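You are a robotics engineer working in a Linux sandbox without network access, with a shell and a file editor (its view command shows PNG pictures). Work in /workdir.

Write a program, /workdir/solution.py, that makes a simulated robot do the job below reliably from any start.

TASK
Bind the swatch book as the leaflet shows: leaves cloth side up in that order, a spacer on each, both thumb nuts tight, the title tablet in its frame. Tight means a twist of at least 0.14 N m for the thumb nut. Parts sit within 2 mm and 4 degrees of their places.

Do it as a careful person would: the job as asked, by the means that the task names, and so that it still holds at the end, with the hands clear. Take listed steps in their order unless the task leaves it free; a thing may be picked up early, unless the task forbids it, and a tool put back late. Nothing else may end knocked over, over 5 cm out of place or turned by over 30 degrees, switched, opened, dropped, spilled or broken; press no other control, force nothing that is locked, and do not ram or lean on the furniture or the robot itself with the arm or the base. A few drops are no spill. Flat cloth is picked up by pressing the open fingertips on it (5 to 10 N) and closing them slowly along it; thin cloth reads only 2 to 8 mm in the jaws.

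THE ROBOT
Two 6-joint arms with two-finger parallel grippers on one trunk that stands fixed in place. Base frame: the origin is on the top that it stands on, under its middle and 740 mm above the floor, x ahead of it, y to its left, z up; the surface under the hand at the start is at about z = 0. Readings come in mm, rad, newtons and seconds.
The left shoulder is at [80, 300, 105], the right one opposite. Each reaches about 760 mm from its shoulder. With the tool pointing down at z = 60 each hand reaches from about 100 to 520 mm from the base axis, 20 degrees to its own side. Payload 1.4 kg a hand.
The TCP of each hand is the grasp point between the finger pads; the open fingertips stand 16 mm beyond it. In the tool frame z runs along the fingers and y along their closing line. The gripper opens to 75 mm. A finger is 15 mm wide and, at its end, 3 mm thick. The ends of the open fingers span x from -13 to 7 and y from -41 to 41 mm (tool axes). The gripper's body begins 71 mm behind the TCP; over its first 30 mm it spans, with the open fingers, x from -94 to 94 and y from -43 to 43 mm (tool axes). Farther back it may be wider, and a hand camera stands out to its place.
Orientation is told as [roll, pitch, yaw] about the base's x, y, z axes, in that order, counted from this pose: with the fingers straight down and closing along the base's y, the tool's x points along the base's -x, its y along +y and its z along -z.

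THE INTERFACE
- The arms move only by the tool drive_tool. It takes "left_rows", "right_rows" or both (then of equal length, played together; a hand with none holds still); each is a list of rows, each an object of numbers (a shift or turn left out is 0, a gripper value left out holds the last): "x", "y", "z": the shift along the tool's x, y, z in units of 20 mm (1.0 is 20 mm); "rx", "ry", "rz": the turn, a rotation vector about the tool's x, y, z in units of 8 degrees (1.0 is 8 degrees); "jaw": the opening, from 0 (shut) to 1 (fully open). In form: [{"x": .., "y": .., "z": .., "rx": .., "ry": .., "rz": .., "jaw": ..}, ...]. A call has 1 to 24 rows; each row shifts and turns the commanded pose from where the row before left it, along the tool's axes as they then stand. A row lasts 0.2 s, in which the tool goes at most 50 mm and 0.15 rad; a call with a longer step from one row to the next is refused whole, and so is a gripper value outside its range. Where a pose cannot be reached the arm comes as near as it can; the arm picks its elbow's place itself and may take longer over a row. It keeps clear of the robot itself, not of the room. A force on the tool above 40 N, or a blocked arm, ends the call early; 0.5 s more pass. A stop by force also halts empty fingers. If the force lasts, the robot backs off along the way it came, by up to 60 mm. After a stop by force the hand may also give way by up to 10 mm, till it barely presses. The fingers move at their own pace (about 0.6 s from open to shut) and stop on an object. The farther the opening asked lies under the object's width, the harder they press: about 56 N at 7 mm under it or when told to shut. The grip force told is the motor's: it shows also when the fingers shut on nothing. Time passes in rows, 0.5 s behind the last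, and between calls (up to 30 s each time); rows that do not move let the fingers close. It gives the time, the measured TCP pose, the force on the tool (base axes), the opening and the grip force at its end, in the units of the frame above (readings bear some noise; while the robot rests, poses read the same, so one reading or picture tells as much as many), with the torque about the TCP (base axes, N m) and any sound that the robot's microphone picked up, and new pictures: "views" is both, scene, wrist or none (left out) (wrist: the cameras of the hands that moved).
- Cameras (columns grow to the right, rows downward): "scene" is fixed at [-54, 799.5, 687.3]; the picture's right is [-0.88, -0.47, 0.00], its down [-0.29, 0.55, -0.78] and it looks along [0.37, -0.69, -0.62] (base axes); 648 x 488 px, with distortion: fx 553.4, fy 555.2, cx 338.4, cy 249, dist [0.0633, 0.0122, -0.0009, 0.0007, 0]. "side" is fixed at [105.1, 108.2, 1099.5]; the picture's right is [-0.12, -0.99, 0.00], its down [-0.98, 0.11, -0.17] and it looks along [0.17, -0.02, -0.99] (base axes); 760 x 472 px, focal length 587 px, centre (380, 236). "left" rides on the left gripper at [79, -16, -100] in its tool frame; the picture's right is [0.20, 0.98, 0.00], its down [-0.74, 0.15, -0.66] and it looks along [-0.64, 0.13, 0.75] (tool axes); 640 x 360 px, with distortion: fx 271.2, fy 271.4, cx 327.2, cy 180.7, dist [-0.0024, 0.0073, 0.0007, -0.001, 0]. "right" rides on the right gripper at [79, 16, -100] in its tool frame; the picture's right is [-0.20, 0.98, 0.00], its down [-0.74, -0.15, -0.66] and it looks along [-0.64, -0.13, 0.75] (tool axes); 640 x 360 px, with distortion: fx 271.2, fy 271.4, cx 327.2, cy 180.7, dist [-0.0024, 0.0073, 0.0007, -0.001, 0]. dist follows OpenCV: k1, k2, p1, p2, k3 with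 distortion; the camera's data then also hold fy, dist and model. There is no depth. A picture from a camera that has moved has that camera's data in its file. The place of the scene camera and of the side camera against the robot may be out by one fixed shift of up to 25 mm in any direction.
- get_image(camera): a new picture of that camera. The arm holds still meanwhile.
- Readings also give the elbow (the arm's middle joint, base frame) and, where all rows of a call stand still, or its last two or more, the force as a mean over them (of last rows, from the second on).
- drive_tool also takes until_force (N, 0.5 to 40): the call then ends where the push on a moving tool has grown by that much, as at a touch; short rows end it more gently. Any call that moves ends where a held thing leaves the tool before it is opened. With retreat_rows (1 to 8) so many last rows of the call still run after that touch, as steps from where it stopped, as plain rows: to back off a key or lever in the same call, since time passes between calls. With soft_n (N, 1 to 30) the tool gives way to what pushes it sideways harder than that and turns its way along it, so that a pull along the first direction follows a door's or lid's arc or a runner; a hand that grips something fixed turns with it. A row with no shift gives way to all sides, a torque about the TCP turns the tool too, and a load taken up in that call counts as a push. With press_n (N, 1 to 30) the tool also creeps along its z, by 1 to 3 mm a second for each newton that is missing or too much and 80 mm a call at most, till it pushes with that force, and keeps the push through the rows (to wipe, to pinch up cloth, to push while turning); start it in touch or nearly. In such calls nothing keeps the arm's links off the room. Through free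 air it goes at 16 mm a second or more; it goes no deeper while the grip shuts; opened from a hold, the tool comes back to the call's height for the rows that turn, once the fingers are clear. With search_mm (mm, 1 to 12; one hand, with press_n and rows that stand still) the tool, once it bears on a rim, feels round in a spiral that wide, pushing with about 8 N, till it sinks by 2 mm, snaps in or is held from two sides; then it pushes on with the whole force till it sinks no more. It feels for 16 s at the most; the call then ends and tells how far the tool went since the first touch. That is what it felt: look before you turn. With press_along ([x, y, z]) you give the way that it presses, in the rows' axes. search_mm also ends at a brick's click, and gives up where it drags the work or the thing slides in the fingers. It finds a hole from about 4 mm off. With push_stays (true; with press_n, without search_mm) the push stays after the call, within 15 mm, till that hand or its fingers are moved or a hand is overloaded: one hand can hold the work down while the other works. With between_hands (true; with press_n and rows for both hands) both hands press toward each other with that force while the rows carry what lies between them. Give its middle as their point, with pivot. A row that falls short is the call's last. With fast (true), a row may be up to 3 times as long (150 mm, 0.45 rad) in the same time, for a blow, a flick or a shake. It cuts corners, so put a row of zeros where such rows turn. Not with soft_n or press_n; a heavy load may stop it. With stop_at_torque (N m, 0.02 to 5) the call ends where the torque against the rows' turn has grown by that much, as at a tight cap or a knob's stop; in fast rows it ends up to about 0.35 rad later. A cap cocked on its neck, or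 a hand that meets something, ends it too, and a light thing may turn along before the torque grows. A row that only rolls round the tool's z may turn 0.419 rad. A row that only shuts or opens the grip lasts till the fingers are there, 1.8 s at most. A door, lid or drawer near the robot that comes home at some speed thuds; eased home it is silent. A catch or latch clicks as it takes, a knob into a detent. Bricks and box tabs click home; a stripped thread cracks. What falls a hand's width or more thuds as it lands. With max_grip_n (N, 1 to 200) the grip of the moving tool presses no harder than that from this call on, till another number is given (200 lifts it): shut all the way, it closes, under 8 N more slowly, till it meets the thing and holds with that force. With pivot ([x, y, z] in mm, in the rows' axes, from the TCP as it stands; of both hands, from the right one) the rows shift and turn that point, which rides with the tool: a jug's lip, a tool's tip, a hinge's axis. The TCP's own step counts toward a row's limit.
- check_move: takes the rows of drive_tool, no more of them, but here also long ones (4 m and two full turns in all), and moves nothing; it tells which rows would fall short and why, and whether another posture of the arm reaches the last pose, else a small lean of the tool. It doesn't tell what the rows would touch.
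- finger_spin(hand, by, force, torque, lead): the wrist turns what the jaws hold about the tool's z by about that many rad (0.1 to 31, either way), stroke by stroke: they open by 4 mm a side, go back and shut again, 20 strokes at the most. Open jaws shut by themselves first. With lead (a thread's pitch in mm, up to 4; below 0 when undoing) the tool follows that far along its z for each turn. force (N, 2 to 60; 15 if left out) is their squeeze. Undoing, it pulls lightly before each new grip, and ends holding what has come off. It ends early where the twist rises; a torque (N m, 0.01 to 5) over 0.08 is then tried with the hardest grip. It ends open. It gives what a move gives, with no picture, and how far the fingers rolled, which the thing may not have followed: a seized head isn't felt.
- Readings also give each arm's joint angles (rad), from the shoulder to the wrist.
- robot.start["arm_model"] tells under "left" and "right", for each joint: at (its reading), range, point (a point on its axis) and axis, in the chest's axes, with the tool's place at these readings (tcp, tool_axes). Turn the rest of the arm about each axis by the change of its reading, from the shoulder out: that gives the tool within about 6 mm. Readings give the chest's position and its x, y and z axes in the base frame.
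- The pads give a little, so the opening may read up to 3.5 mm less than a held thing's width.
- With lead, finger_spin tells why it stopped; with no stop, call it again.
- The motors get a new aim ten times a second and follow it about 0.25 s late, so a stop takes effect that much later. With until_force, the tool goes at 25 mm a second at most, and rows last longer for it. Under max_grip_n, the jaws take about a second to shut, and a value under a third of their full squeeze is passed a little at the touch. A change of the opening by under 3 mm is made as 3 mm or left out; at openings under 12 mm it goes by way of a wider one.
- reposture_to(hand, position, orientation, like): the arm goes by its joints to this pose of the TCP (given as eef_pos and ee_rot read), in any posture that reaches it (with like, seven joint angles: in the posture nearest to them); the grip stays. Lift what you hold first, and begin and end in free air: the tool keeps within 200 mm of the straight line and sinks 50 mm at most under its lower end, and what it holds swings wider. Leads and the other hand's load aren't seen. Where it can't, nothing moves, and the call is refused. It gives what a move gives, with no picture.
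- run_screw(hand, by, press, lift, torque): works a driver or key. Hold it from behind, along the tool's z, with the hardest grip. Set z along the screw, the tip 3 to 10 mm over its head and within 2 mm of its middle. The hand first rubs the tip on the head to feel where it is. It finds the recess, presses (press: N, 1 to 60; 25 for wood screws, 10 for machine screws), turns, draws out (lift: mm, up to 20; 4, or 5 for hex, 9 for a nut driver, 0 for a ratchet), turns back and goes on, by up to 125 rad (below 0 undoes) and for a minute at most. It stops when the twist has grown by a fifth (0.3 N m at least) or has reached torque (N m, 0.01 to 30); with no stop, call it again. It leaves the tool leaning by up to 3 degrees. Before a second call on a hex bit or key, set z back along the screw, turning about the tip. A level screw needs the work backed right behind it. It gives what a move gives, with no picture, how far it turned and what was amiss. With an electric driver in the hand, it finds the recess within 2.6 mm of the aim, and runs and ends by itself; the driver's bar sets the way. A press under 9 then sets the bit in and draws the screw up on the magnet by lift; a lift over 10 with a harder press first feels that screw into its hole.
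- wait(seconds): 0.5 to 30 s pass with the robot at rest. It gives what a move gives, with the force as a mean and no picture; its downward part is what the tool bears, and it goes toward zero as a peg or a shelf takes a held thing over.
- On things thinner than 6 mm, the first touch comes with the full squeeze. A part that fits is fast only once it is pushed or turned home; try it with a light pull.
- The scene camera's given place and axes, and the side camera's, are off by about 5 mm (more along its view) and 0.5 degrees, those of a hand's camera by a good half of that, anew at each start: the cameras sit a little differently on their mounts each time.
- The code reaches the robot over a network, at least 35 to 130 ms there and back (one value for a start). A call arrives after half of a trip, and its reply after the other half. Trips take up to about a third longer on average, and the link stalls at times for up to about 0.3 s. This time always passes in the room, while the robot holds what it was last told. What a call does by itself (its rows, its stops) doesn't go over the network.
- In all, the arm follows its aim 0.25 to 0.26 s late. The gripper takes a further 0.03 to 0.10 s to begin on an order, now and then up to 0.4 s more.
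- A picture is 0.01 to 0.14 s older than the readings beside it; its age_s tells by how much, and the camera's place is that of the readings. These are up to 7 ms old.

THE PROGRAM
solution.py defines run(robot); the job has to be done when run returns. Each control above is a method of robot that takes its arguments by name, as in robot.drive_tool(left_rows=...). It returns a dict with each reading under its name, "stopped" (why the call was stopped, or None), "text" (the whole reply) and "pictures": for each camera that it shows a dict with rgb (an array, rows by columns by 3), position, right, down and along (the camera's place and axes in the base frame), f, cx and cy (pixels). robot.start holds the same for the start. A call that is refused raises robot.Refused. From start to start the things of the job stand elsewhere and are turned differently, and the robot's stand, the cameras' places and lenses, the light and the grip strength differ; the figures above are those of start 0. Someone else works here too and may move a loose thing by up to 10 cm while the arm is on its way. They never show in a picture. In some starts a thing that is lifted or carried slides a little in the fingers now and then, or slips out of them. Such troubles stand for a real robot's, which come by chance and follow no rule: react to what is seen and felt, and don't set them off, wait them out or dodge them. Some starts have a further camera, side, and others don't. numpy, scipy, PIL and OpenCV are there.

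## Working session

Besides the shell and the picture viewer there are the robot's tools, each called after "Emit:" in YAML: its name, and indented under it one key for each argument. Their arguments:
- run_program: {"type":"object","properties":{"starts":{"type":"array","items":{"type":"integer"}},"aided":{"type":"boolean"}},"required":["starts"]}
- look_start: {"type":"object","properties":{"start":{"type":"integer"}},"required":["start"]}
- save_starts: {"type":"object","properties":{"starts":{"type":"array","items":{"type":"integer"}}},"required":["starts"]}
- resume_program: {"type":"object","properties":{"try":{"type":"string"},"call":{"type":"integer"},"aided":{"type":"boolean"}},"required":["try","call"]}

Start 0 reads:
t: 0.0
left_eef_pos: [394.2, 297.2, 114.2]
left_ee_rot: [-0.004, 0.035, 0.0]
left_contact_force: [-0.1, -0.7, 0.0]
left_ft_torque: [-0.01, 0.04, -0.02]
left_gripper_width: 75.0
left_grasp_force: 0.0
left_joint angles: [0.007, 0.449, 0.0, 1.323, 1.405, 1.567, 0.007]
left_elbow: [195.0, 299.2, 343.0]
right_eef_pos: [397.1, -297.6, 120.6]
right_ee_rot: [-0.002, 0.032, 0.004]
right_contact_force: [0.3, 1.0, 0.5]
right_ft_torque: [0.0, -0.03, 0.03]
right_gripper_width: 75.0
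right_grasp_force: 0.0
right_joint angles: [0.007, 0.461, 0.0, 1.281, 1.433, 1.573, 0.005]
right_elbow: [197.1, -298.9, 341.9]
chest position: [-0.1, -0.1, 105.0]
chest axes: [[1.0, 0.0, 0.0], [0.0, 1.0, 0.0], [0.0, 0.0, 1.0]]
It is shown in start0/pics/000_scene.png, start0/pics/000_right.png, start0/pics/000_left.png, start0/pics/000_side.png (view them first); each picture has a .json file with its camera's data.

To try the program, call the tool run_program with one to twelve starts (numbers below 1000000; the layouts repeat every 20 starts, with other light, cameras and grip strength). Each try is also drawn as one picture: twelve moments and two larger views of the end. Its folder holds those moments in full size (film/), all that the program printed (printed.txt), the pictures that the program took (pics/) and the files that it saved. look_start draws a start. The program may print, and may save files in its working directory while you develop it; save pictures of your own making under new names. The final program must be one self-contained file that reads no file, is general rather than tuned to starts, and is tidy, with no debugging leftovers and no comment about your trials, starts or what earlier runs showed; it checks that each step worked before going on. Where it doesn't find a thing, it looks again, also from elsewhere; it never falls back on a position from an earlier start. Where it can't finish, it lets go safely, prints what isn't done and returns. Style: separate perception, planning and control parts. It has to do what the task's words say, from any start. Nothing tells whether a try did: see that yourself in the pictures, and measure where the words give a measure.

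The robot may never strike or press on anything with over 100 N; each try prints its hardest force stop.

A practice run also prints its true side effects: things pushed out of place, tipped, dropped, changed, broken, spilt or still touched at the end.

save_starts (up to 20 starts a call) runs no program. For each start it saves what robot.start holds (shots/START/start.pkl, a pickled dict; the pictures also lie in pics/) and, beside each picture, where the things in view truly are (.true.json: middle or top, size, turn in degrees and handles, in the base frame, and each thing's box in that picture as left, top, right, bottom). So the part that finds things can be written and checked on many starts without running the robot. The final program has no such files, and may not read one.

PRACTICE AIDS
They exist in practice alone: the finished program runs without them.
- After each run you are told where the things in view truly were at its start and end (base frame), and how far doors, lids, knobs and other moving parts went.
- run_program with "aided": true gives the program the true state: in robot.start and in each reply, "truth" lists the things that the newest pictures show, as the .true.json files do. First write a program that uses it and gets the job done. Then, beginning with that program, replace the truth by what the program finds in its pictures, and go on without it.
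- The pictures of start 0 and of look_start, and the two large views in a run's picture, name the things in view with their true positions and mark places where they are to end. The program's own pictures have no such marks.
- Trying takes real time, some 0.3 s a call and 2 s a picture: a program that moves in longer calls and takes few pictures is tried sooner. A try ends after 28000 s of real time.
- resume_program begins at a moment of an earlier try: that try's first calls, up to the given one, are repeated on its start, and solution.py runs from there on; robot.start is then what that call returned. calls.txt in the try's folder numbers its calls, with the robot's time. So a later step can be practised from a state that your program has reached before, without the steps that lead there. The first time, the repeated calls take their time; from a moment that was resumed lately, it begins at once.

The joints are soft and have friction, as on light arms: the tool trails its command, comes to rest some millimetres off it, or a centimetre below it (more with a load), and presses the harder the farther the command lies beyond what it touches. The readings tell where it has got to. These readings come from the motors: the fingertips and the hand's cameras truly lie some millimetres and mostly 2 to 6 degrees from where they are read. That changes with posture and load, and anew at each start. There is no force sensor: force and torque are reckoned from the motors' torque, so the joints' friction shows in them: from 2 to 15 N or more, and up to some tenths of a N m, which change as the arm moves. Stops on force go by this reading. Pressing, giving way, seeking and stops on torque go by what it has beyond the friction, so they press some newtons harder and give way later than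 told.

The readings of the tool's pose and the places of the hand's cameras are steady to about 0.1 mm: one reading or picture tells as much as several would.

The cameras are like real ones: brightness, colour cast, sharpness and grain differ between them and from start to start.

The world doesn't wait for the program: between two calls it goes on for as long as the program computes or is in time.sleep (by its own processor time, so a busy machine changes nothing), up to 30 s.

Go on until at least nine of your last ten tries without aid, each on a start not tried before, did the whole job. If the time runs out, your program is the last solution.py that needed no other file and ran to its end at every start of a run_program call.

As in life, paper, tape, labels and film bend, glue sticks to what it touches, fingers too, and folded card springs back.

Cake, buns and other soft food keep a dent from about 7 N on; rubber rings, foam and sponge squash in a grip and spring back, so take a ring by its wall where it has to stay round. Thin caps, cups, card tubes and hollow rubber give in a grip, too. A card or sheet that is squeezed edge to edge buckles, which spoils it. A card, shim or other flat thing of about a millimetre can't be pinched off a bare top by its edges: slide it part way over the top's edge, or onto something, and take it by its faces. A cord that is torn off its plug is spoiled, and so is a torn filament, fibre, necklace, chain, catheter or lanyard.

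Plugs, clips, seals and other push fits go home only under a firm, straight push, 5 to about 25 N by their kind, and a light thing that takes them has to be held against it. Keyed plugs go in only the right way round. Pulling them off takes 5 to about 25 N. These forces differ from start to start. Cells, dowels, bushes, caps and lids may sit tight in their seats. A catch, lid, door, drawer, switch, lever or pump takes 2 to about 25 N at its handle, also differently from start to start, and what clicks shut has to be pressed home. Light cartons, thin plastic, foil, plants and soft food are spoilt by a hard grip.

```bash
cd /workdir; ls -laR . | head -50; for f in start0/pics/*.json; do echo $f; cat $f; echo; done; nproc; free -g; python3 -V; python3 -c "import cv2, scipy, numpy; print(cv2.__version__, scipy.__version__, numpy.__version__)"
```

```text
.:
total 16
drwxr-xr-x  4 agent agent 4096 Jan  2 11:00 .
drwxr-xr-x 22 root  root  4096 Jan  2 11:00 ..
drwxr-xr-x  2 agent agent 4096 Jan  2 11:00 pics
drwxr-xr-x  3 agent agent 4096 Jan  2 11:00 start0

./pics:
total 8
drwxr-xr-x 2 agent agent 4096 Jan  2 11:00 .
drwxr-xr-x 4 agent agent 4096 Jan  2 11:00 ..

./start0:
total 12
drwxr-xr-x 3 agent agent 4096 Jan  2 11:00 .
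drwxr-xr-x 4 agent agent 4096 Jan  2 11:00 ..
drwxr-xr-x 2 agent agent 4096 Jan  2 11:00 pics

./start0/pics:
total 1524
drwxr-xr-x 2 agent agent   4096 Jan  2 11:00 .
drwxr-xr-x 3 agent agent   4096 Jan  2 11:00 ..
-rw-r--r-- 1 agent agent    273 Jan  1  1970 000_left.json
-rw-r--r-- 1 agent agent 346986 Jan  1  1970 000_left.png
-rw-r--r-- 1 agent agent    274 Jan  1  1970 000_right.json
-rw-r--r-- 1 agent agent 335374 Jan  1  1970 000_right.png
-rw-r--r-- 1 agent agent    274 Jan  1  1970 000_scene.json
-rw-r--r-- 1 agent agent 393611 Jan  1  1970 000_scene.png
-rw-r--r-- 1 agent agent    197 Jan  1  1970 000_side.json
-rw-r--r-- 1 agent agent 454092 Jan  1  1970 000_side.png
start0/pics/000_left.json
{"position": [318.8, 280.6, 216.6], "right": [-0.2034, 0.9791, 0.0051], "down": [0.7607, 0.1547, 0.6303], "along": [0.6164, 0.1322, -0.7763], "f": 271.2, "cx": 327.2, "cy": 180.7, "fy": 271.4, "dist": [-0.0024, 0.0073, 0.0007, -0.001, 0], "model": "radial", "age_s": 0.116}
start0/pics/000_right.json
{"position": [321.2, -281.6, 222.7], "right": [0.1998, 0.9798, -0.008], "down": [0.7598, -0.1498, 0.6327], "along": [0.6187, -0.1324, -0.7744], "f": 271.2, "cx": 327.2, "cy": 180.7, "fy": 271.4, "dist": [-0.0024, 0.0073, 0.0007, -0.001, 0], "model": "radial", "age_s": 0.11}
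start0/pics/000_scene.json
{"position": [-54.0, 799.5, 687.3], "right": [-0.8833, -0.4687, 0.0], "down": [-0.2924, 0.5511, -0.7816], "along": [0.3663, -0.6904, -0.6238], "f": 553.4, "cx": 338.4, "cy": 249.0, "fy": 555.2, "dist": [0.0633, 0.0122, -0.0009, 0.0007, 0], "model": "radial", "age_s": 0.117}
start0/pics/000_side.json
{"position": [105.1, 108.2, 1099.5], "right": [-0.1154, -0.9933, 0.0], "down": [-0.9788, 0.1137, -0.1706], "along": [0.1694, -0.0197, -0.9853], "f": 587.1, "cx": 380.0, "cy": 236.0, "age_s": 0.107}
2
               total        used        free      shared  buff/cache   available
Mem:               3           0           3           0           0           3
Swap:              0           0           0
Python 3.13.15
4.12.0 1.16.1 2.3.5
```

View /workdir/start0/pics/000_scene.png

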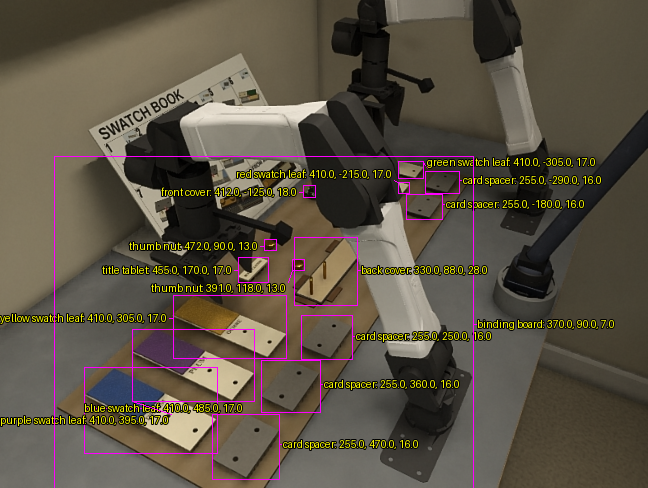

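View /workdir/start0/pics/000_side.png

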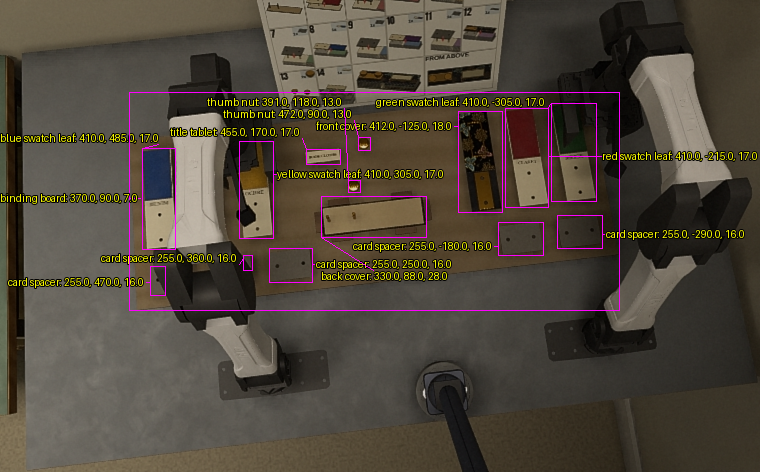

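View /workdir/start0/pics/000_left.png

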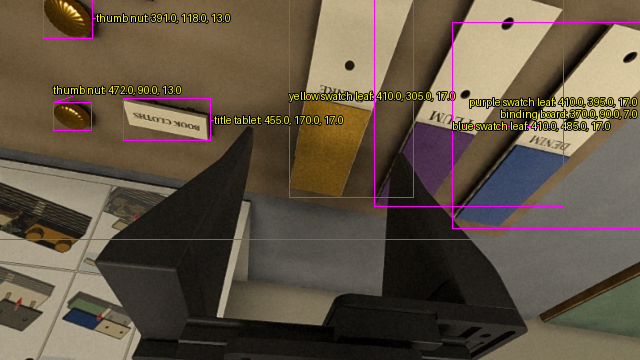

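View /workdir/start0/pics/000_right.png

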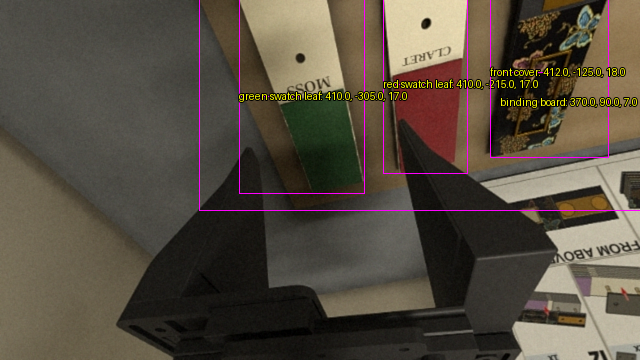

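Emit:
save_starts:
  starts: [0,1,2,3,4,5,6,7,8,9,10,11,12,13,14,15,16,17,18,19]

```text
shots/0: start.pkl, pics/000_scene.true.json, pics/000_right.true.json, pics/000_left.true.json, pics/000_side.true.json
shots/1: start.pkl, pics/000_scene.true.json, pics/000_right.true.json, pics/000_left.true.json, pics/000_side.true.json
shots/2: start.pkl, pics/000_scene.true.json, pics/000_right.true.json, pics/000_left.true.json, pics/000_side.true.json
shots/3: start.pkl, pics/000_scene.true.json, pics/000_right.true.json, pics/000_left.true.json, pics/000_side.true.json
shots/4: start.pkl, pics/000_scene.true.json, pics/000_right.true.json, pics/000_left.true.json, pics/000_side.true.json
shots/5: start.pkl, pics/000_scene.true.json, pics/000_right.true.json, pics/000_left.true.json, pics/000_side.true.json
shots/6: start.pkl, pics/000_scene.true.json, pics/000_right.true.json, pics/000_left.true.json, pics/000_side.true.json
shots/7: start.pkl, pics/000_scene.true.json, pics/000_right.true.json, pics/000_left.true.json, pics/000_side.true.json
shots/8: start.pkl, pics/000_scene.true.json, pics/000_right.true.json, pics/000_left.true.json, pics/000_side.true.json
shots/9: start.pkl, pics/000_scene.true.json, pics/000_right.true.json, pics/000_left.true.json, pics/000_side.true.json
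shots/10: start.pkl, pics/000_scene.true.json, pics/000_right.true.json, pics/000_left.true.json, pics/000_side.true.json
shots/11: start.pkl, pics/000_scene.true.json, pics/000_right.true.json, pics/000_left.true.json, pics/000_side.true.json
shots/12: start.pkl, pics/000_scene.true.json, pics/000_right.true.json, pics/000_left.true.json, pics/000_side.true.json
shots/13: start.pkl, pics/000_scene.true.json, pics/000_right.true.json, pics/000_left.true.json, pics/000_side.true.json
shots/14: start.pkl, pics/000_scene.true.json, pics/000_right.true.json, pics/000_left.true.json, pics/000_side.true.json
shots/15: start.pkl, pics/000_scene.true.json, pics/000_right.true.json, pics/000_left.true.json, pics/000_side.true.json
shots/16: start.pkl, pics/000_scene.true.json, pics/000_right.true.json, pics/000_left.true.json, pics/000_side.true.json
shots/17: start.pkl, pics/000_scene.true.json, pics/000_right.true.json, pics/000_left.true.json, pics/000_side.true.json
shots/18: start.pkl, pics/000_scene.true.json, pics/000_right.true.json, pics/000_left.true.json, pics/000_side.true.json
shots/19: start.pkl, pics/000_scene.true.json, pics/000_right.true.json, pics/000_left.true.json, pics/000_side.true.json
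```

Emit:
look_start:
  start: 1

```text
t: 0.0
left_eef_pos: [396.6, 296.6, 115.9]
left_ee_rot: [-0.004, 0.027, 0.0]
left_contact_force: [-0.2, -0.6, 0.1]
left_ft_torque: [0.03, -0.01, -0.06]
left_gripper_width: 74.9
left_grasp_force: 0.1
left_joint angles: [0.007, 0.452, 0.0, 1.311, 1.407, 1.567, 0.005]
left_elbow: [195.0, 299.0, 343.1]
right_eef_pos: [397.5, -296.6, 123.1]
right_ee_rot: [0.005, 0.031, 0.002]
right_contact_force: [0.7, 0.2, 0.7]
right_ft_torque: [-0.04, 0.0, 0.02]
right_gripper_width: 74.9
right_grasp_force: 0.0
right_joint angles: [0.007, 0.463, 0.0, 1.267, 1.445, 1.566, 0.005]
right_elbow: [197.9, -298.9, 341.0]
chest position: [-0.2, -0.2, 105.0]
chest axes: [[1.0, 0.0, 0.0], [0.0, 1.0, 0.0], [0.0, 0.0, 1.0]]
pictures: runs/002_start1/pics/000_scene.png, runs/002_start1/pics/000_right.png, runs/002_start1/pics/000_left.png, runs/002_start1/pics/000_side.png
```

```bash
cd /workdir; ls shots/0 shots/0/pics; cat shots/0/pics/000_side.true.json; echo; python3 -c "
import pickle
s=pickle.load(open('shots/0/start.pkl','rb'))
for k,v in s.items():
    if k=='pictures':
        for c,p in v.items(): print(c,{a:(b if a!='rgb' else b.shape) for a,b in p.items()})
    else: print(k,repr(v))
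"; for i in $(seq 0 19); do ls shots/$i/pics | tr '\n' ' '; echo; done
```

```text
shots/0:
pics
start.pkl

shots/0/pics:
000_left.json
000_left.png
000_left.true.json
000_right.json
000_right.png
000_right.true.json
000_scene.json
000_scene.png
000_scene.true.json
000_side.json
000_side.png
000_side.true.json
{"time_s": 0.0, "things": [{"name": "red swatch leaf", "centre": [410.0, -215.0, 17.0], "size": [190.0, 54.0, 6.0], "yaw": 0.0, "tilt": 0, "foot_top_z": [14.0, 20.0], "box": [505, 108, 548, 207]}, {"name": "card spacer", "centre": [255.0, 470.0, 16.0], "size": [76.0, 54.0, 3.0], "yaw": -90.0, "tilt": 0, "foot_top_z": [14.0, 17.0], "box": [150, 266, 165, 295]}, {"name": "yellow swatch leaf", "centre": [410.0, 305.0, 17.0], "size": [190.0, 54.0, 6.0], "yaw": 0.0, "tilt": 0, "foot_top_z": [14.0, 20.0], "box": [239, 141, 273, 238]}, {"name": "card spacer", "centre": [255.0, 360.0, 16.0], "size": [76.0, 54.0, 3.0], "yaw": -90.0, "tilt": 0, "foot_top_z": [14.0, 17.0], "box": [243, 255, 252, 270]}, {"name": "green swatch leaf", "centre": [410.0, -305.0, 17.0], "size": [190.0, 54.0, 6.0], "yaw": 0.0, "tilt": 0, "foot_top_z": [14.0, 20.0], "box": [551, 103, 596, 201]}, {"name": "card spacer", "centre": [255.0, 250.0, 16.0], "size": [76.0, 54.0, 3.0], "yaw": -90.0, "tilt": 0, "foot_top_z": [14.0, 17.0], "box": [269, 248, 312, 282]}, {"name": "blue swatch leaf", "centre": [410.0, 485.0, 17.0], "size": [190.0, 54.0, 6.0], "yaw": 0.0, "tilt": 0, "foot_top_z": [14.0, 20.0], "box": [142, 148, 175, 249]}, {"name": "card spacer", "centre": [255.0, -180.0, 16.0], "size": [76.0, 54.0, 3.0], "yaw": -90.0, "tilt": 0, "foot_top_z": [14.0, 17.0], "box": [498, 222, 543, 255]}, {"name": "purple swatch leaf", "centre": [410.0, 395.0, 17.0], "size": [190.0, 54.0, 6.0], "yaw": 0.0, "tilt": 0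, "foot_top_z": [14.0, 20.0]}, {"name": "card spacer", "centre": [255.0, -290.0, 16.0], "size": [76.0, 54.0, 3.0], "yaw": -90.0, "tilt": 0, "foot_top_z": [14.0, 17.0], "box": [557, 215, 602, 248]}, {"name": "front cover", "centre": [412.0, -125.0, 18.0], "size": [194.0, 56.0, 7.0], "yaw": 0.0, "tilt": 0, "foot_top_z": [14.0, 21.0], "box": [458, 111, 502, 212]}, {"name": "title tablet", "centre": [455.0, 170.0, 17.0], "size": [64.0, 22.0, 5.0], "yaw": -90.0, "tilt": 0, "foot_top_z": [14.0, 19.0], "box": [306, 149, 340, 164]}, {"name": "thumb nut", "centre": [472.0, 90.0, 13.0], "size": [22.0, 22.0, 14.0], "yaw": 7.0, "tilt": 0, "foot_top_z": [6.0, 20.0], "box": [358, 137, 370, 150]}, {"name": "thumb nut", "centre": [391.0, 118.0, 13.0], "size": [22.0, 22.0, 14.0], "yaw": 172.0, "tilt": 0, "foot_top_z": [6.0, 20.0], "box": [348, 180, 360, 192]}, {"name": "binding board", "centre": [370.0, 90.0, 7.0], "size": [900.0, 330.0, 14.0], "yaw": -90.0, "tilt": 0, "foot_top_z": [0.0, 14.0], "box": [129, 92, 619, 310]}, {"name": "back cover", "centre": [330.0, 88.0, 28.0], "size": [194.0, 56.0, 44.0], "yaw": -90.0, "tilt": 0, "foot_top_z": [6.0, 50.0], "box": [321, 196, 426, 237]}]}
stopped None
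text 't: 0.0\nleft_eef_pos: [394.2, 297.2, 114.2]\nleft_ee_rot: [-0.004, 0.035, 0.0]\nleft_contact_force: [-0.1, -0.7, 0.0]\nleft_ft_torque: [-0.01, 0.04, -0.02]\nleft_gripper_width: 75.0\nleft_grasp_force: 0.0\nleft_joint angles: [0.007, 0.449, 0.0, 1.323, 1.405, 1.567, 0.007]\nleft_elbow: [195.0, 299.2, 343.0]\nright_eef_pos: [397.1, -297.6, 120.6]\nright_ee_rot: [-0.002, 0.032, 0.004]\nright_contact_force: [0.3, 1.0, 0.5]\nright_ft_torque: [0.0, -0.03, 0.03]\nright_gripper_width: 75.0\nright_grasp_force: 0.0\nright_joint angles: [0.007, 0.461, 0.0, 1.281, 1.433, 1.573, 0.005]\nright_elbow: [197.1, -298.9, 341.9]\nchest position: [-0.1, -0.1, 105.0]\nchest axes: [[1.0, 0.0, 0.0], [0.0, 1.0, 0.0], [0.0, 0.0, 1.0]]'
t 0.0
left_eef_pos [394.2, 297.2, 114.2]
left_ee_rot [-0.004, 0.035, 0.0]
left_contact_force [-0.1, -0.7, 0.0]
left_ft_torque [-0.01, 0.04, -0.02]
left_gripper_width 75.0
left_grasp_force 0.0
left_joint angles [0.007, 0.449, 0.0, 1.323, 1.405, 1.567, 0.007]
left_elbow [195.0, 299.2, 343.0]
right_eef_pos [397.1, -297.6, 120.6]
right_ee_rot [-0.002, 0.032, 0.004]
right_contact_force [0.3, 1.0, 0.5]
right_ft_torque [0.0, -0.03, 0.03]
right_gripper_width 75.0
right_grasp_force 0.0
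right_joint angles [0.007, 0.461, 0.0, 1.281, 1.433, 1.573, 0.005]
right_elbow [197.1, -298.9, 341.9]
chest position [-0.1, -0.1, 105.0]
chest axes [[1.0, 0.0, 0.0], [0.0, 1.0, 0.0], [0.0, 0.0, 1.0]]
scene {'position': array([-54. , 799.5, 687.3]), 'right': array([-0.8833, -0.4687,  0.    ]), 'down': array([-0.2924,  0.5511, -0.7816]), 'along': array([ 0.3663, -0.6904, -0.6238]), 'f': 553.4, 'cx': 338.4, 'cy': 249.0, 'fy': 555.2, 'dist': array([ 0.0633,  0.0122, -0.0009,  0.0007,  0.    ]), 'model': 'radial', 'age_s': 0.117, 'rgb': (488, 648, 3)}
right {'position': array([ 321.2, -281.6,  222.7]), 'right': array([ 0.1998,  0.9798, -0.008 ]), 'down': array([ 0.7598, -0.1498,  0.6327]), 'along': array([ 0.6187, -0.1324, -0.7744]), 'f': 271.2, 'cx': 327.2, 'cy': 180.7, 'fy': 271.4, 'dist': array([-0.0024,  0.0073,  0.0007, -0.001 ,  0.    ]), 'model': 'radial', 'age_s': 0.11, 'rgb': (360, 640, 3)}
left {'position': array([318.8, 280.6, 216.6]), 'right': array([-0.2034,  0.9791,  0.0051]), 'down': array([0.7607, 0.1547, 0.6303]), 'along': array([ 0.6164,  0.1322, -0.7763]), 'f': 271.2, 'cx': 327.2, 'cy': 180.7, 'fy': 271.4, 'dist': array([-0.0024,  0.0073,  0.0007, -0.001 ,  0.    ]), 'model': 'radial', 'age_s': 0.116, 'rgb': (360, 640, 3)}
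side {'position': array([ 105.1,  108.2, 1099.5]), 'right': array([-0.1154, -0.9933,  0.    ]), 'down': array([-0.9788,  0.1137, -0.1706]), 'along': array([ 0.1694, -0.0197, -0.9853]), 'f': 587.1, 'cx': 380.0, 'cy': 236.0, 'age_s': 0.107, 'rgb': (472, 760, 3)}
arm_model {'left': {'at': [0.00628, 0.44872, 0.0, 1.32244, 1.40516, 1.56765, 0.00663], 'range': [[-2.58309, 3.01942], [-1.53589, 2.05949], [0.0, 0.0], [0.03491, 3.05433], [-1.53589, 1.53589], [0.03491, 3.10669], [-2.05949, 2.05949]], 'point': [[60.0, 300.0, -40.9], [80.0, 299.8, 0.0], [80.0, 299.8, 0.0], [194.5, 299.1, 237.9], [446.6, 297.6, 247.9], [483.5, 297.3, 172.6], [442.8, 297.5, 138.7]], 'axis': [[0.0, 0.0, -1.0], [0.0063, 1.0, 0.0], [0.0, 0.0, 0.0], [0.0063, 1.0, 0.0], [0.0063, 1.0, 0.0], [0.9994, -0.0063, -0.0347], [0.0348, 0.0029, 0.9994]], 'slides': [False, False, False, False, False, False, False], 'tcp': [394.2, 297.1, 9.3], 'tool_axes': [[-0.9994, -0.0004, 0.0348], [-0.0005, 1.0, -0.0029], [-0.0348, -0.0029, -0.9994]]}, 'right': {'at': [0.00716, 0.46059, 0.0, 1.2802, 1.43309, 1.57324, 0.00436], 'range': [[-2.58309, 3.01942], [-1.53589, 2.05949], [0.0, 0.0], [0.03491, 3.05433], [-1.53589, 1.53589], [0.03491, 3.10669], [-2.05949, 2.05949]], 'point': [[60.0, -300.0, -40.9], [80.0, -299.8, 0.0], [80.0, -299.8, 0.0], [197.3, -299.0, 236.5], [448.9, -297.2, 254.2], [486.0, -297.0, 179.0], [445.4, -297.4, 145.0]], 'axis': [[0.0, 0.0, 1.0], [-0.0071, 1.0, 0.0], [0.0, 0.0, 0.0], [-0.0071, 1.0, 0.0], [-0.0071, 1.0, 0.0], [-0.9995, -0.0071, 0.0322], [-0.0322, -0.0027, -0.9995]], 'slides': [False, False, False, False, False, False, False], 'tcp': [397.2, -297.8, 15.5], 'tool_axes': [[-0.9995, -0.0027, 0.0322], [-0.0027, 1.0, -0.0026], [-0.0322, -0.0027, -0.9995]]}}
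000_left.json 000_left.png 000_left.true.json 000_right.json 000_right.png 000_right.true.json 000_scene.json 000_scene.png 000_scene.true.json 000_side.json 000_side.png 000_side.true.json 
000_left.json 000_left.png 000_left.true.json 000_right.json 000_right.png 000_right.true.json 000_scene.json 000_scene.png 000_scene.true.json 000_side.json 000_side.png 000_side.true.json 
000_left.json 000_left.png 000_left.true.json 000_right.json 000_right.png 000_right.true.json 000_scene.json 000_scene.png 000_scene.true.json 000_side.json 000_side.png 000_side.true.json 
000_left.json 000_left.png 000_left.true.json 000_right.json 000_right.png 000_right.true.json 000_scene.json 000_scene.png 000_scene.true.json 000_side.json 000_side.png 000_side.true.json 
000_left.json 000_left.png 000_left.true.json 000_right.json 000_right.png 000_right.true.json 000_scene.json 000_scene.png 000_scene.true.json 000_side.json 000_side.png 000_side.true.json 
000_left.json 000_left.png 000_left.true.json 000_right.json 000_right.png 000_right.true.json 000_scene.json 000_scene.png 000_scene.true.json 000_side.json 000_side.png 000_side.true.json 
000_left.json 000_left.png 000_left.true.json 000_right.json 000_right.png 000_right.true.json 000_scene.json 000_scene.png 000_scene.true.json 000_side.json 000_side.png 000_side.true.json 
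000_left.json 000_left.png 000_left.true.json 000_right.json 000_right.png 000_right.true.json 000_scene.json 000_scene.png 000_scene.true.json 000_side.json 000_side.png 000_side.true.json 
000_left.json 000_left.png 000_left.true.json 000_right.json 000_right.png 000_right.true.json 000_scene.json 000_scene.png 000_scene.true.json 000_side.json 000_side.png 000_side.true.json 
000_left.json 000_left.png 000_left.true.json 000_right.json 000_right.png 000_right.true.json 000_scene.json 000_scene.png 000_scene.true.json 000_side.json 000_side.png 000_side.true.json 
000_left.json 000_left.png 000_left.true.json 000_right.json 000_right.png 000_right.true.json 000_scene.json 000_scene.png 000_scene.true.json 000_side.json 000_side.png 000_side.true.json 
000_left.json 000_left.png 000_left.true.json 000_right.json 000_right.png 000_right.true.json 000_scene.json 000_scene.png 000_scene.true.json 000_side.json 000_side.png 000_side.true.json 
000_left.json 000_left.png 000_left.true.json 000_right.json 000_right.png 000_right.true.json 000_scene.json 000_scene.png 000_scene.true.json 000_side.json 000_side.png 000_side.true.json 
000_left.json 000_left.png 000_left.true.json 000_right.json 000_right.png 000_right.true.json 000_scene.json 000_scene.png 000_scene.true.json 000_side.json 000_side.png 000_side.true.json 
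000_left.json 000_left.png 000_left.true.json 000_right.json 000_right.png 000_right.true.json 000_scene.json 000_scene.png 000_scene.true.json 000_side.json 000_side.png 000_side.true.json 
000_left.json 000_left.png 000_left.true.json 000_right.json 000_right.png 000_right.true.json 000_scene.json 000_scene.png 000_scene.true.json 000_side.json 000_side.png 000_side.true.json 
000_left.json 000_left.png 000_left.true.json 000_right.json 000_right.png 000_right.true.json 000_scene.json 000_scene.png 000_scene.true.json 000_side.json 000_side.png 000_side.true.json 
000_left.json 000_left.png 000_left.true.json 000_right.json 000_right.png 000_right.true.json 000_scene.json 000_scene.png 000_scene.true.json 000_side.json 000_side.png 000_side.true.json 
000_left.json 000_left.png 000_left.true.json 000_right.json 000_right.png 000_right.true.json 000_scene.json 000_scene.png 000_scene.true.json 000_side.json 000_side.png 000_side.true.json 
000_left.json 000_left.png 000_left.true.json 000_right.json 000_right.png 000_right.true.json 000_scene.json 000_scene.png 000_scene.true.json 000_side.json 000_side.png 000_side.true.json 
```

View /workdir/runs/002_start1/pics/000_scene.png

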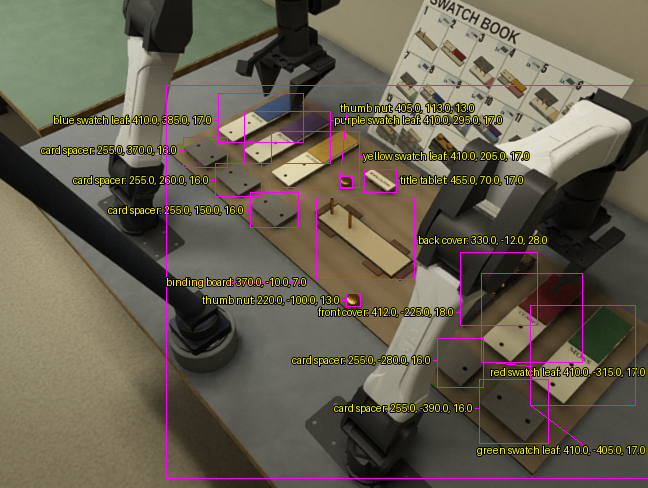

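View /workdir/runs/002_start1/pics/000_side.png

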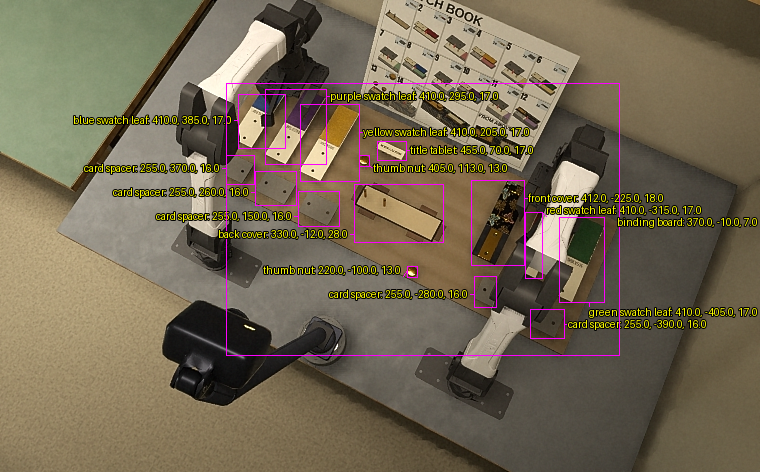

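```bash
cd /workdir; cat > tab.py <<'E'
import json,pickle,glob,numpy as np
for i in range(20):
    th={}
    for f in glob.glob(f'shots/{i}/pics/*.true.json'):
        for t in json.load(open(f))['things']:
            th[(t['name'],tuple(t['centre']))]=t
    s=pickle.load(open(f'shots/{i}/start.pkl','rb'))
    print('== start',i, 'scene',s['pictures']['scene']['position'],s['pictures']['scene']['rgb'].shape,round(s['pictures']['scene']['f']),'side',s['pictures']['side']['position'] if 'side' in s['pictures'] else None, s['pictures']['side']['rgb'].shape, s['pictures']['left']['f'], s['pictures']['left']['rgb'].shape)
    print('  '+'; '.join(f"{k[0].replace(' swatch leaf','').replace('card ','')} {int(k[1][0])},{int(k[1][1])},{int(k[1][2])} y{int(t['yaw'])}" for k,t in sorted(th.items())))
E
python3 tab.py
```

```text
== start 0 scene [-54.  799.5 687.3] (488, 648, 3) 553 side [ 105.1  108.2 1099.5] (472, 760, 3) 271.2 (360, 640, 3)
  back cover 330,88,28 y-90; binding board 370,90,7 y-90; blue 410,485,17 y0; spacer 255,-290,16 y-90; spacer 255,-180,16 y-90; spacer 255,250,16 y-90; spacer 255,360,16 y-90; spacer 255,470,16 y-90; front cover 412,-125,18 y0; green 410,-305,17 y0; purple 410,395,17 y0; red 410,-215,17 y0; thumb nut 391,118,13 y172; thumb nut 472,90,13 y7; title tablet 455,170,17 y-90; yellow 410,305,17 y0
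== start 1 scene [-195.4 -509.1  814.2] (488, 648, 3) 591 side [-129.6 -203.6 1385. ] (472, 760, 3) 271.2 (360, 640, 3)
  back cover 330,-12,28 y-90; binding board 370,-10,7 y-90; blue 410,385,17 y0; spacer 255,-390,16 y-90; spacer 255,-280,16 y-90; spacer 255,150,16 y-90; spacer 255,260,16 y-90; spacer 255,370,16 y-90; front cover 412,-225,18 y0; green 410,-405,17 y0; purple 410,295,17 y0; red 410,-315,17 y0; thumb nut 220,-100,13 y-71; thumb nut 405,113,13 y116; title tablet 455,70,17 y-90; yellow 410,205,17 y0
== start 2 scene [-165.6  696.4  735.9] (488, 648, 3) 540 side [ -69.9  143.4 1417.4] (472, 760, 3) 271.2 (360, 640, 3)
  back cover 330,88,28 y-90; binding board 370,90,7 y-90; blue 410,485,17 y0; spacer 255,-290,16 y-90; spacer 255,-180,16 y-90; spacer 255,250,16 y-90; spacer 255,360,16 y-90; spacer 255,470,16 y-90; front cover 412,-125,18 y0; green 410,-305,17 y0; purple 410,395,17 y0; red 410,-215,17 y0; thumb nut 239,-64,13 y-173; thumb nut 272,45,13 y175; title tablet 455,170,17 y-90; yellow 410,305,17 y0
== start 3 scene [ 465.9  775.8 1206.7] (488, 648, 3) 571 side [  16.5   63.7 1063.7] (472, 760, 3) 271.2 (360, 640, 3)
  back cover 330,38,28 y-90; binding board 370,40,7 y-90; blue 410,435,17 y0; spacer 255,-340,16 y-90; spacer 255,-230,16 y-90; spacer 255,200,16 y-90; spacer 255,310,16 y-90; spacer 255,420,16 y-90; front cover 412,-175,18 y0; green 410,-355,17 y0; purple 410,345,17 y0; red 410,-265,17 y0; thumb nut 467,192,13 y-56; thumb nut 562,-287,7 y-133; title tablet 455,120,17 y-90; yellow 410,255,17 y0
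== start 4 scene [ 236.2  953.3 1084.3] (488, 648, 3) 665 side [-105.9  265.2 1389.3] (472, 760, 3) 271.2 (360, 640, 3)
  back cover 330,38,28 y-90; binding board 370,40,7 y-90; blue 410,435,17 y0; spacer 255,-340,16 y-90; spacer 255,-230,16 y-90; spacer 255,200,16 y-90; spacer 255,310,16 y-90; spacer 255,420,16 y-90; front cover 412,-175,18 y0; green 410,-355,17 y0; purple 410,345,17 y0; red 410,-265,17 y0; thumb nut 258,68,13 y-144; thumb nut 381,-97,13 y-107; title tablet 455,120,17 y-90; yellow 410,255,17 y0
== start 5 scene [ -40.4 -438.3  886.2] (488, 648, 3) 451 side [-166.8  280.4 1374.5] (472, 760, 3) 271.2 (360, 640, 3)
  back cover 330,88,28 y-90; binding board 370,90,7 y-90; blue 410,485,17 y0; spacer 255,-290,16 y-90; spacer 255,-180,16 y-90; spacer 255,250,16 y-90; spacer 255,360,16 y-90; spacer 255,470,16 y-90; front cover 412,-125,18 y0; green 410,-305,17 y0; purple 410,395,17 y0; red 410,-215,17 y0; thumb nut 210,134,13 y125; thumb nut 297,-57,13 y152; title tablet 455,170,17 y-90; yellow 410,305,17 y0
== start 6 scene [-207.2 -411.8  838.6] (488, 648, 3) 568 side [  11.   192.7 1063.7] (472, 760, 3) 271.2 (360, 640, 3)
  back cover 330,38,28 y-90; binding board 370,40,7 y-90; blue 410,435,17 y0; spacer 255,-340,16 y-90; spacer 255,-230,16 y-90; spacer 255,200,16 y-90; spacer 255,310,16 y-90; spacer 255,420,16 y-90; front cover 412,-175,18 y0; green 410,-355,17 y0; purple 410,345,17 y0; red 410,-265,17 y0; thumb nut 239,44,13 y-89; thumb nut 442,58,13 y-163; title tablet 455,120,17 y-90; yellow 410,255,17 y0
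== start 7 scene [-127.   701.9 1207.7] (488, 648, 3) 665 side [  27.1  128.2 1080.1] (472, 760, 3) 271.2 (360, 640, 3)
  back cover 330,38,28 y-90; binding board 370,40,7 y-90; blue 410,435,17 y0; spacer 255,-340,16 y-90; spacer 255,-230,16 y-90; spacer 255,200,16 y-90; spacer 255,310,16 y-90; spacer 255,420,16 y-90; front cover 412,-175,18 y0; green 410,-355,17 y0; purple 410,345,17 y0; red 410,-265,17 y0; thumb nut 227,63,13 y-133; thumb nut 432,-48,13 y-41; title tablet 455,120,17 y-90; yellow 410,255,17 y0
== start 8 scene [-329.9  939.9  926.4] (488, 648, 3) 665 side [  43.8  141.1 1085.1] (472, 760, 3) 271.2 (360, 640, 3)
  back cover 330,88,28 y-90; binding board 370,90,7 y-90; blue 410,485,17 y0; spacer 255,-290,16 y-90; spacer 255,-180,16 y-90; spacer 255,250,16 y-90; spacer 255,360,16 y-90; spacer 255,470,16 y-90; front cover 412,-125,18 y0; green 410,-305,17 y0; purple 410,395,17 y0; red 410,-215,17 y0; thumb nut 225,81,13 y2; thumb nut 250,169,13 y-151; title tablet 455,170,17 y-90; yellow 410,305,17 y0
== start 9 scene [-209.6  694.5  640. ] (488, 648, 3) 543 side [-128.1  290.4 1377.1] (472, 760, 3) 271.2 (360, 640, 3)
  back cover 330,38,28 y-90; binding board 370,40,7 y-90; blue 410,435,17 y0; spacer 255,-340,16 y-90; spacer 255,-230,16 y-90; spacer 255,200,16 y-90; spacer 255,310,16 y-90; spacer 255,420,16 y-90; front cover 412,-175,18 y0; green 410,-355,17 y0; purple 410,345,17 y0; red 410,-265,17 y0; thumb nut 399,41,13 y-128; thumb nut 408,-35,13 y135; title tablet 455,120,17 y-90; yellow 410,255,17 y0
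== start 10 scene [-206.6  653.2  692.9] (488, 648, 3) 534 side [ -17.1  120.  1063.9] (472, 760, 3) 271.2 (360, 640, 3)
  back cover 330,38,28 y-90; binding board 370,40,7 y-90; blue 410,435,17 y0; spacer 255,-340,16 y-90; spacer 255,-230,16 y-90; spacer 255,200,16 y-90; spacer 255,310,16 y-90; spacer 255,420,16 y-90; front cover 412,-175,18 y0; green 410,-355,17 y0; purple 410,345,17 y0; red 410,-265,17 y0; thumb nut 197,-131,8 y89; thumb nut 360,198,13 y-102; title tablet 455,120,17 y-90; yellow 410,255,17 y0
== start 11 scene [-296.1  641.8 1127. ] (488, 648, 3) 665 side [  65.4  -23.5 1091.7] (472, 760, 3) 271.2 (360, 640, 3)
  back cover 330,-12,28 y-90; binding board 370,-10,7 y-90; blue 410,385,17 y0; spacer 255,-390,16 y-90; spacer 255,-280,16 y-90; spacer 255,150,16 y-90; spacer 255,260,16 y-90; spacer 255,370,16 y-90; front cover 412,-225,18 y0; green 410,-405,17 y0; purple 410,295,17 y0; red 410,-315,17 y0; thumb nut 361,-141,13 y-153; thumb nut 433,-1,13 y73; title tablet 455,70,17 y-90; yellow 410,205,17 y0
== start 12 scene [-73.5  -0.8 609.2] (488, 648, 3) 246 side [ 403.9  153.4 1099.9] (472, 760, 3) 271.2 (360, 640, 3)
  back cover 330,38,28 y-90; binding board 370,40,7 y-90; blue 410,435,17 y0; spacer 255,-340,16 y-90; spacer 255,-230,16 y-90; spacer 255,200,16 y-90; spacer 255,310,16 y-90; spacer 255,420,16 y-90; front cover 412,-175,18 y0; green 410,-355,17 y0; purple 410,345,17 y0; red 410,-265,17 y0; thumb nut 193,126,11 y-93; thumb nut 435,-17,13 y-152; title tablet 455,120,17 y-90; yellow 410,255,17 y0
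== start 13 scene [-177.3  669.7  703.9] (488, 648, 3) 544 side [ -53.5  346.2 1386.9] (472, 760, 3) 271.2 (360, 640, 3)
  back cover 330,38,28 y-90; binding board 370,40,7 y-90; blue 410,435,17 y0; spacer 255,-340,16 y-90; spacer 255,-230,16 y-90; spacer 255,200,16 y-90; spacer 255,310,16 y-90; spacer 255,420,16 y-90; front cover 412,-175,18 y0; green 410,-355,17 y0; purple 410,345,17 y0; red 410,-265,17 y0; thumb nut 325,-86,13 y170; thumb nut 398,198,13 y-171; title tablet 455,120,17 y-90; yellow 410,255,17 y0
== start 14 scene [ -61.5 -497.2  906.3] (488, 648, 3) 516 side [ 443.1   47.7 1100.2] (472, 760, 3) 271.2 (360, 640, 3)
  back cover 330,-12,28 y-90; binding board 370,-10,7 y-90; blue 410,385,17 y0; spacer 255,-390,16 y-90; spacer 255,-280,16 y-90; spacer 255,150,16 y-90; spacer 255,260,16 y-90; spacer 255,370,16 y-90; front cover 412,-225,18 y0; green 410,-405,17 y0; purple 410,295,17 y0; red 410,-315,17 y0; thumb nut 317,135,13 y92; thumb nut 505,96,13 y127; title tablet 455,70,17 y-90; yellow 410,205,17 y0
== start 15 scene [-170.5  734.1  691.8] (488, 648, 3) 549 side [  97.5   93.4 1100.9] (472, 760, 3) 271.2 (360, 640, 3)
  back cover 330,88,28 y-90; binding board 370,90,7 y-90; blue 410,485,17 y0; spacer 255,-290,16 y-90; spacer 255,-180,16 y-90; spacer 255,250,16 y-90; spacer 255,360,16 y-90; spacer 255,470,16 y-90; front cover 412,-125,18 y0; green 410,-305,17 y0; purple 410,395,17 y0; red 410,-215,17 y0; thumb nut 385,17,13 y-175; thumb nut 395,171,13 y119; title tablet 455,170,17 y-90; yellow 410,305,17 y0
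== start 16 scene [-185.3  617.8 1233.9] (488, 648, 3) 665 side [ 463.8  135.  1449.7] (472, 760, 3) 271.2 (360, 640, 3)
  back cover 330,38,28 y-90; binding board 370,40,7 y-90; blue 410,435,17 y0; spacer 255,-340,16 y-90; spacer 255,-230,16 y-90; spacer 255,200,16 y-90; spacer 255,310,16 y-90; spacer 255,420,16 y-90; front cover 412,-175,18 y0; green 410,-355,17 y0; purple 410,345,17 y0; red 410,-265,17 y0; thumb nut 392,25,13 y-28; thumb nut 499,-69,13 y-24; title tablet 455,120,17 y-90; yellow 410,255,17 y0
== start 17 scene [-78.7 748.1 672.1] (488, 648, 3) 564 side [ -53.7   50.5 1054.8] (472, 760, 3) 271.2 (360, 640, 3)
  back cover 330,38,28 y-90; binding board 370,40,7 y-90; blue 410,435,17 y0; spacer 255,-340,16 y-90; spacer 255,-230,16 y-90; spacer 255,200,16 y-90; spacer 255,310,16 y-90; spacer 255,420,16 y-90; front cover 412,-175,18 y0; green 410,-355,17 y0; purple 410,345,17 y0; red 410,-265,17 y0; thumb nut 226,-124,13 y-109; thumb nut 272,125,13 y-130; title tablet 455,120,17 y-90; yellow 410,255,17 y0
== start 18 scene [224.5 632.3 901.9] (488, 648, 3) 471 side [-422.3 1541.8  470.3] (472, 760, 3) 271.2 (360, 640, 3)
  back cover 330,38,28 y-90; binding board 370,40,7 y-90; blue 410,435,17 y0; spacer 255,-340,16 y-90; spacer 255,-230,16 y-90; spacer 255,200,16 y-90; spacer 255,310,16 y-90; spacer 255,420,16 y-90; front cover 412,-175,18 y0; green 410,-355,17 y0; purple 410,345,17 y0; red 410,-265,17 y0; thumb nut 453,-114,13 y-173; thumb nut 480,-38,13 y86; title tablet 455,120,17 y-90; yellow 410,255,17 y0
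== start 19 scene [-161.5  643.2  681.1] (488, 648, 3) 550 side [-293.7 1539.1  494.2] (472, 760, 3) 271.2 (360, 640, 3)
  back cover 330,-12,28 y-90; binding board 370,-10,7 y-90; blue 410,385,17 y0; spacer 255,-390,16 y-90; spacer 255,-280,16 y-90; spacer 255,150,16 y-90; spacer 255,260,16 y-90; spacer 255,370,16 y-90; front cover 412,-225,18 y0; green 410,-405,17 y0; purple 410,295,17 y0; red 410,-315,17 y0; thumb nut 388,2,13 y-51; thumb nut 483,-85,13 y91; title tablet 455,70,17 y-90; yellow 410,205,17 y0
```

```bash
cd /workdir; mkdir -p v; python3 -c "
import cv2,numpy as np
for cam in ['scene','side']:
  for k in range(2):
    ims=[cv2.imread(f'shots/{i}/pics/000_{cam}.png') for i in range(k*10,k*10+10)]
    for j,im in enumerate(ims): cv2.putText(im,str(k*10+j),(10,30),0,1,(0,255,255),2)
    ims+= [np.zeros_like(ims[0])]*2
    g=np.vstack([np.hstack(ims[r*3:r*3+3]) for r in range(4)])
    cv2.imwrite(f'v/{cam}{k}.png',g)
"
```

```text
(no output)
```

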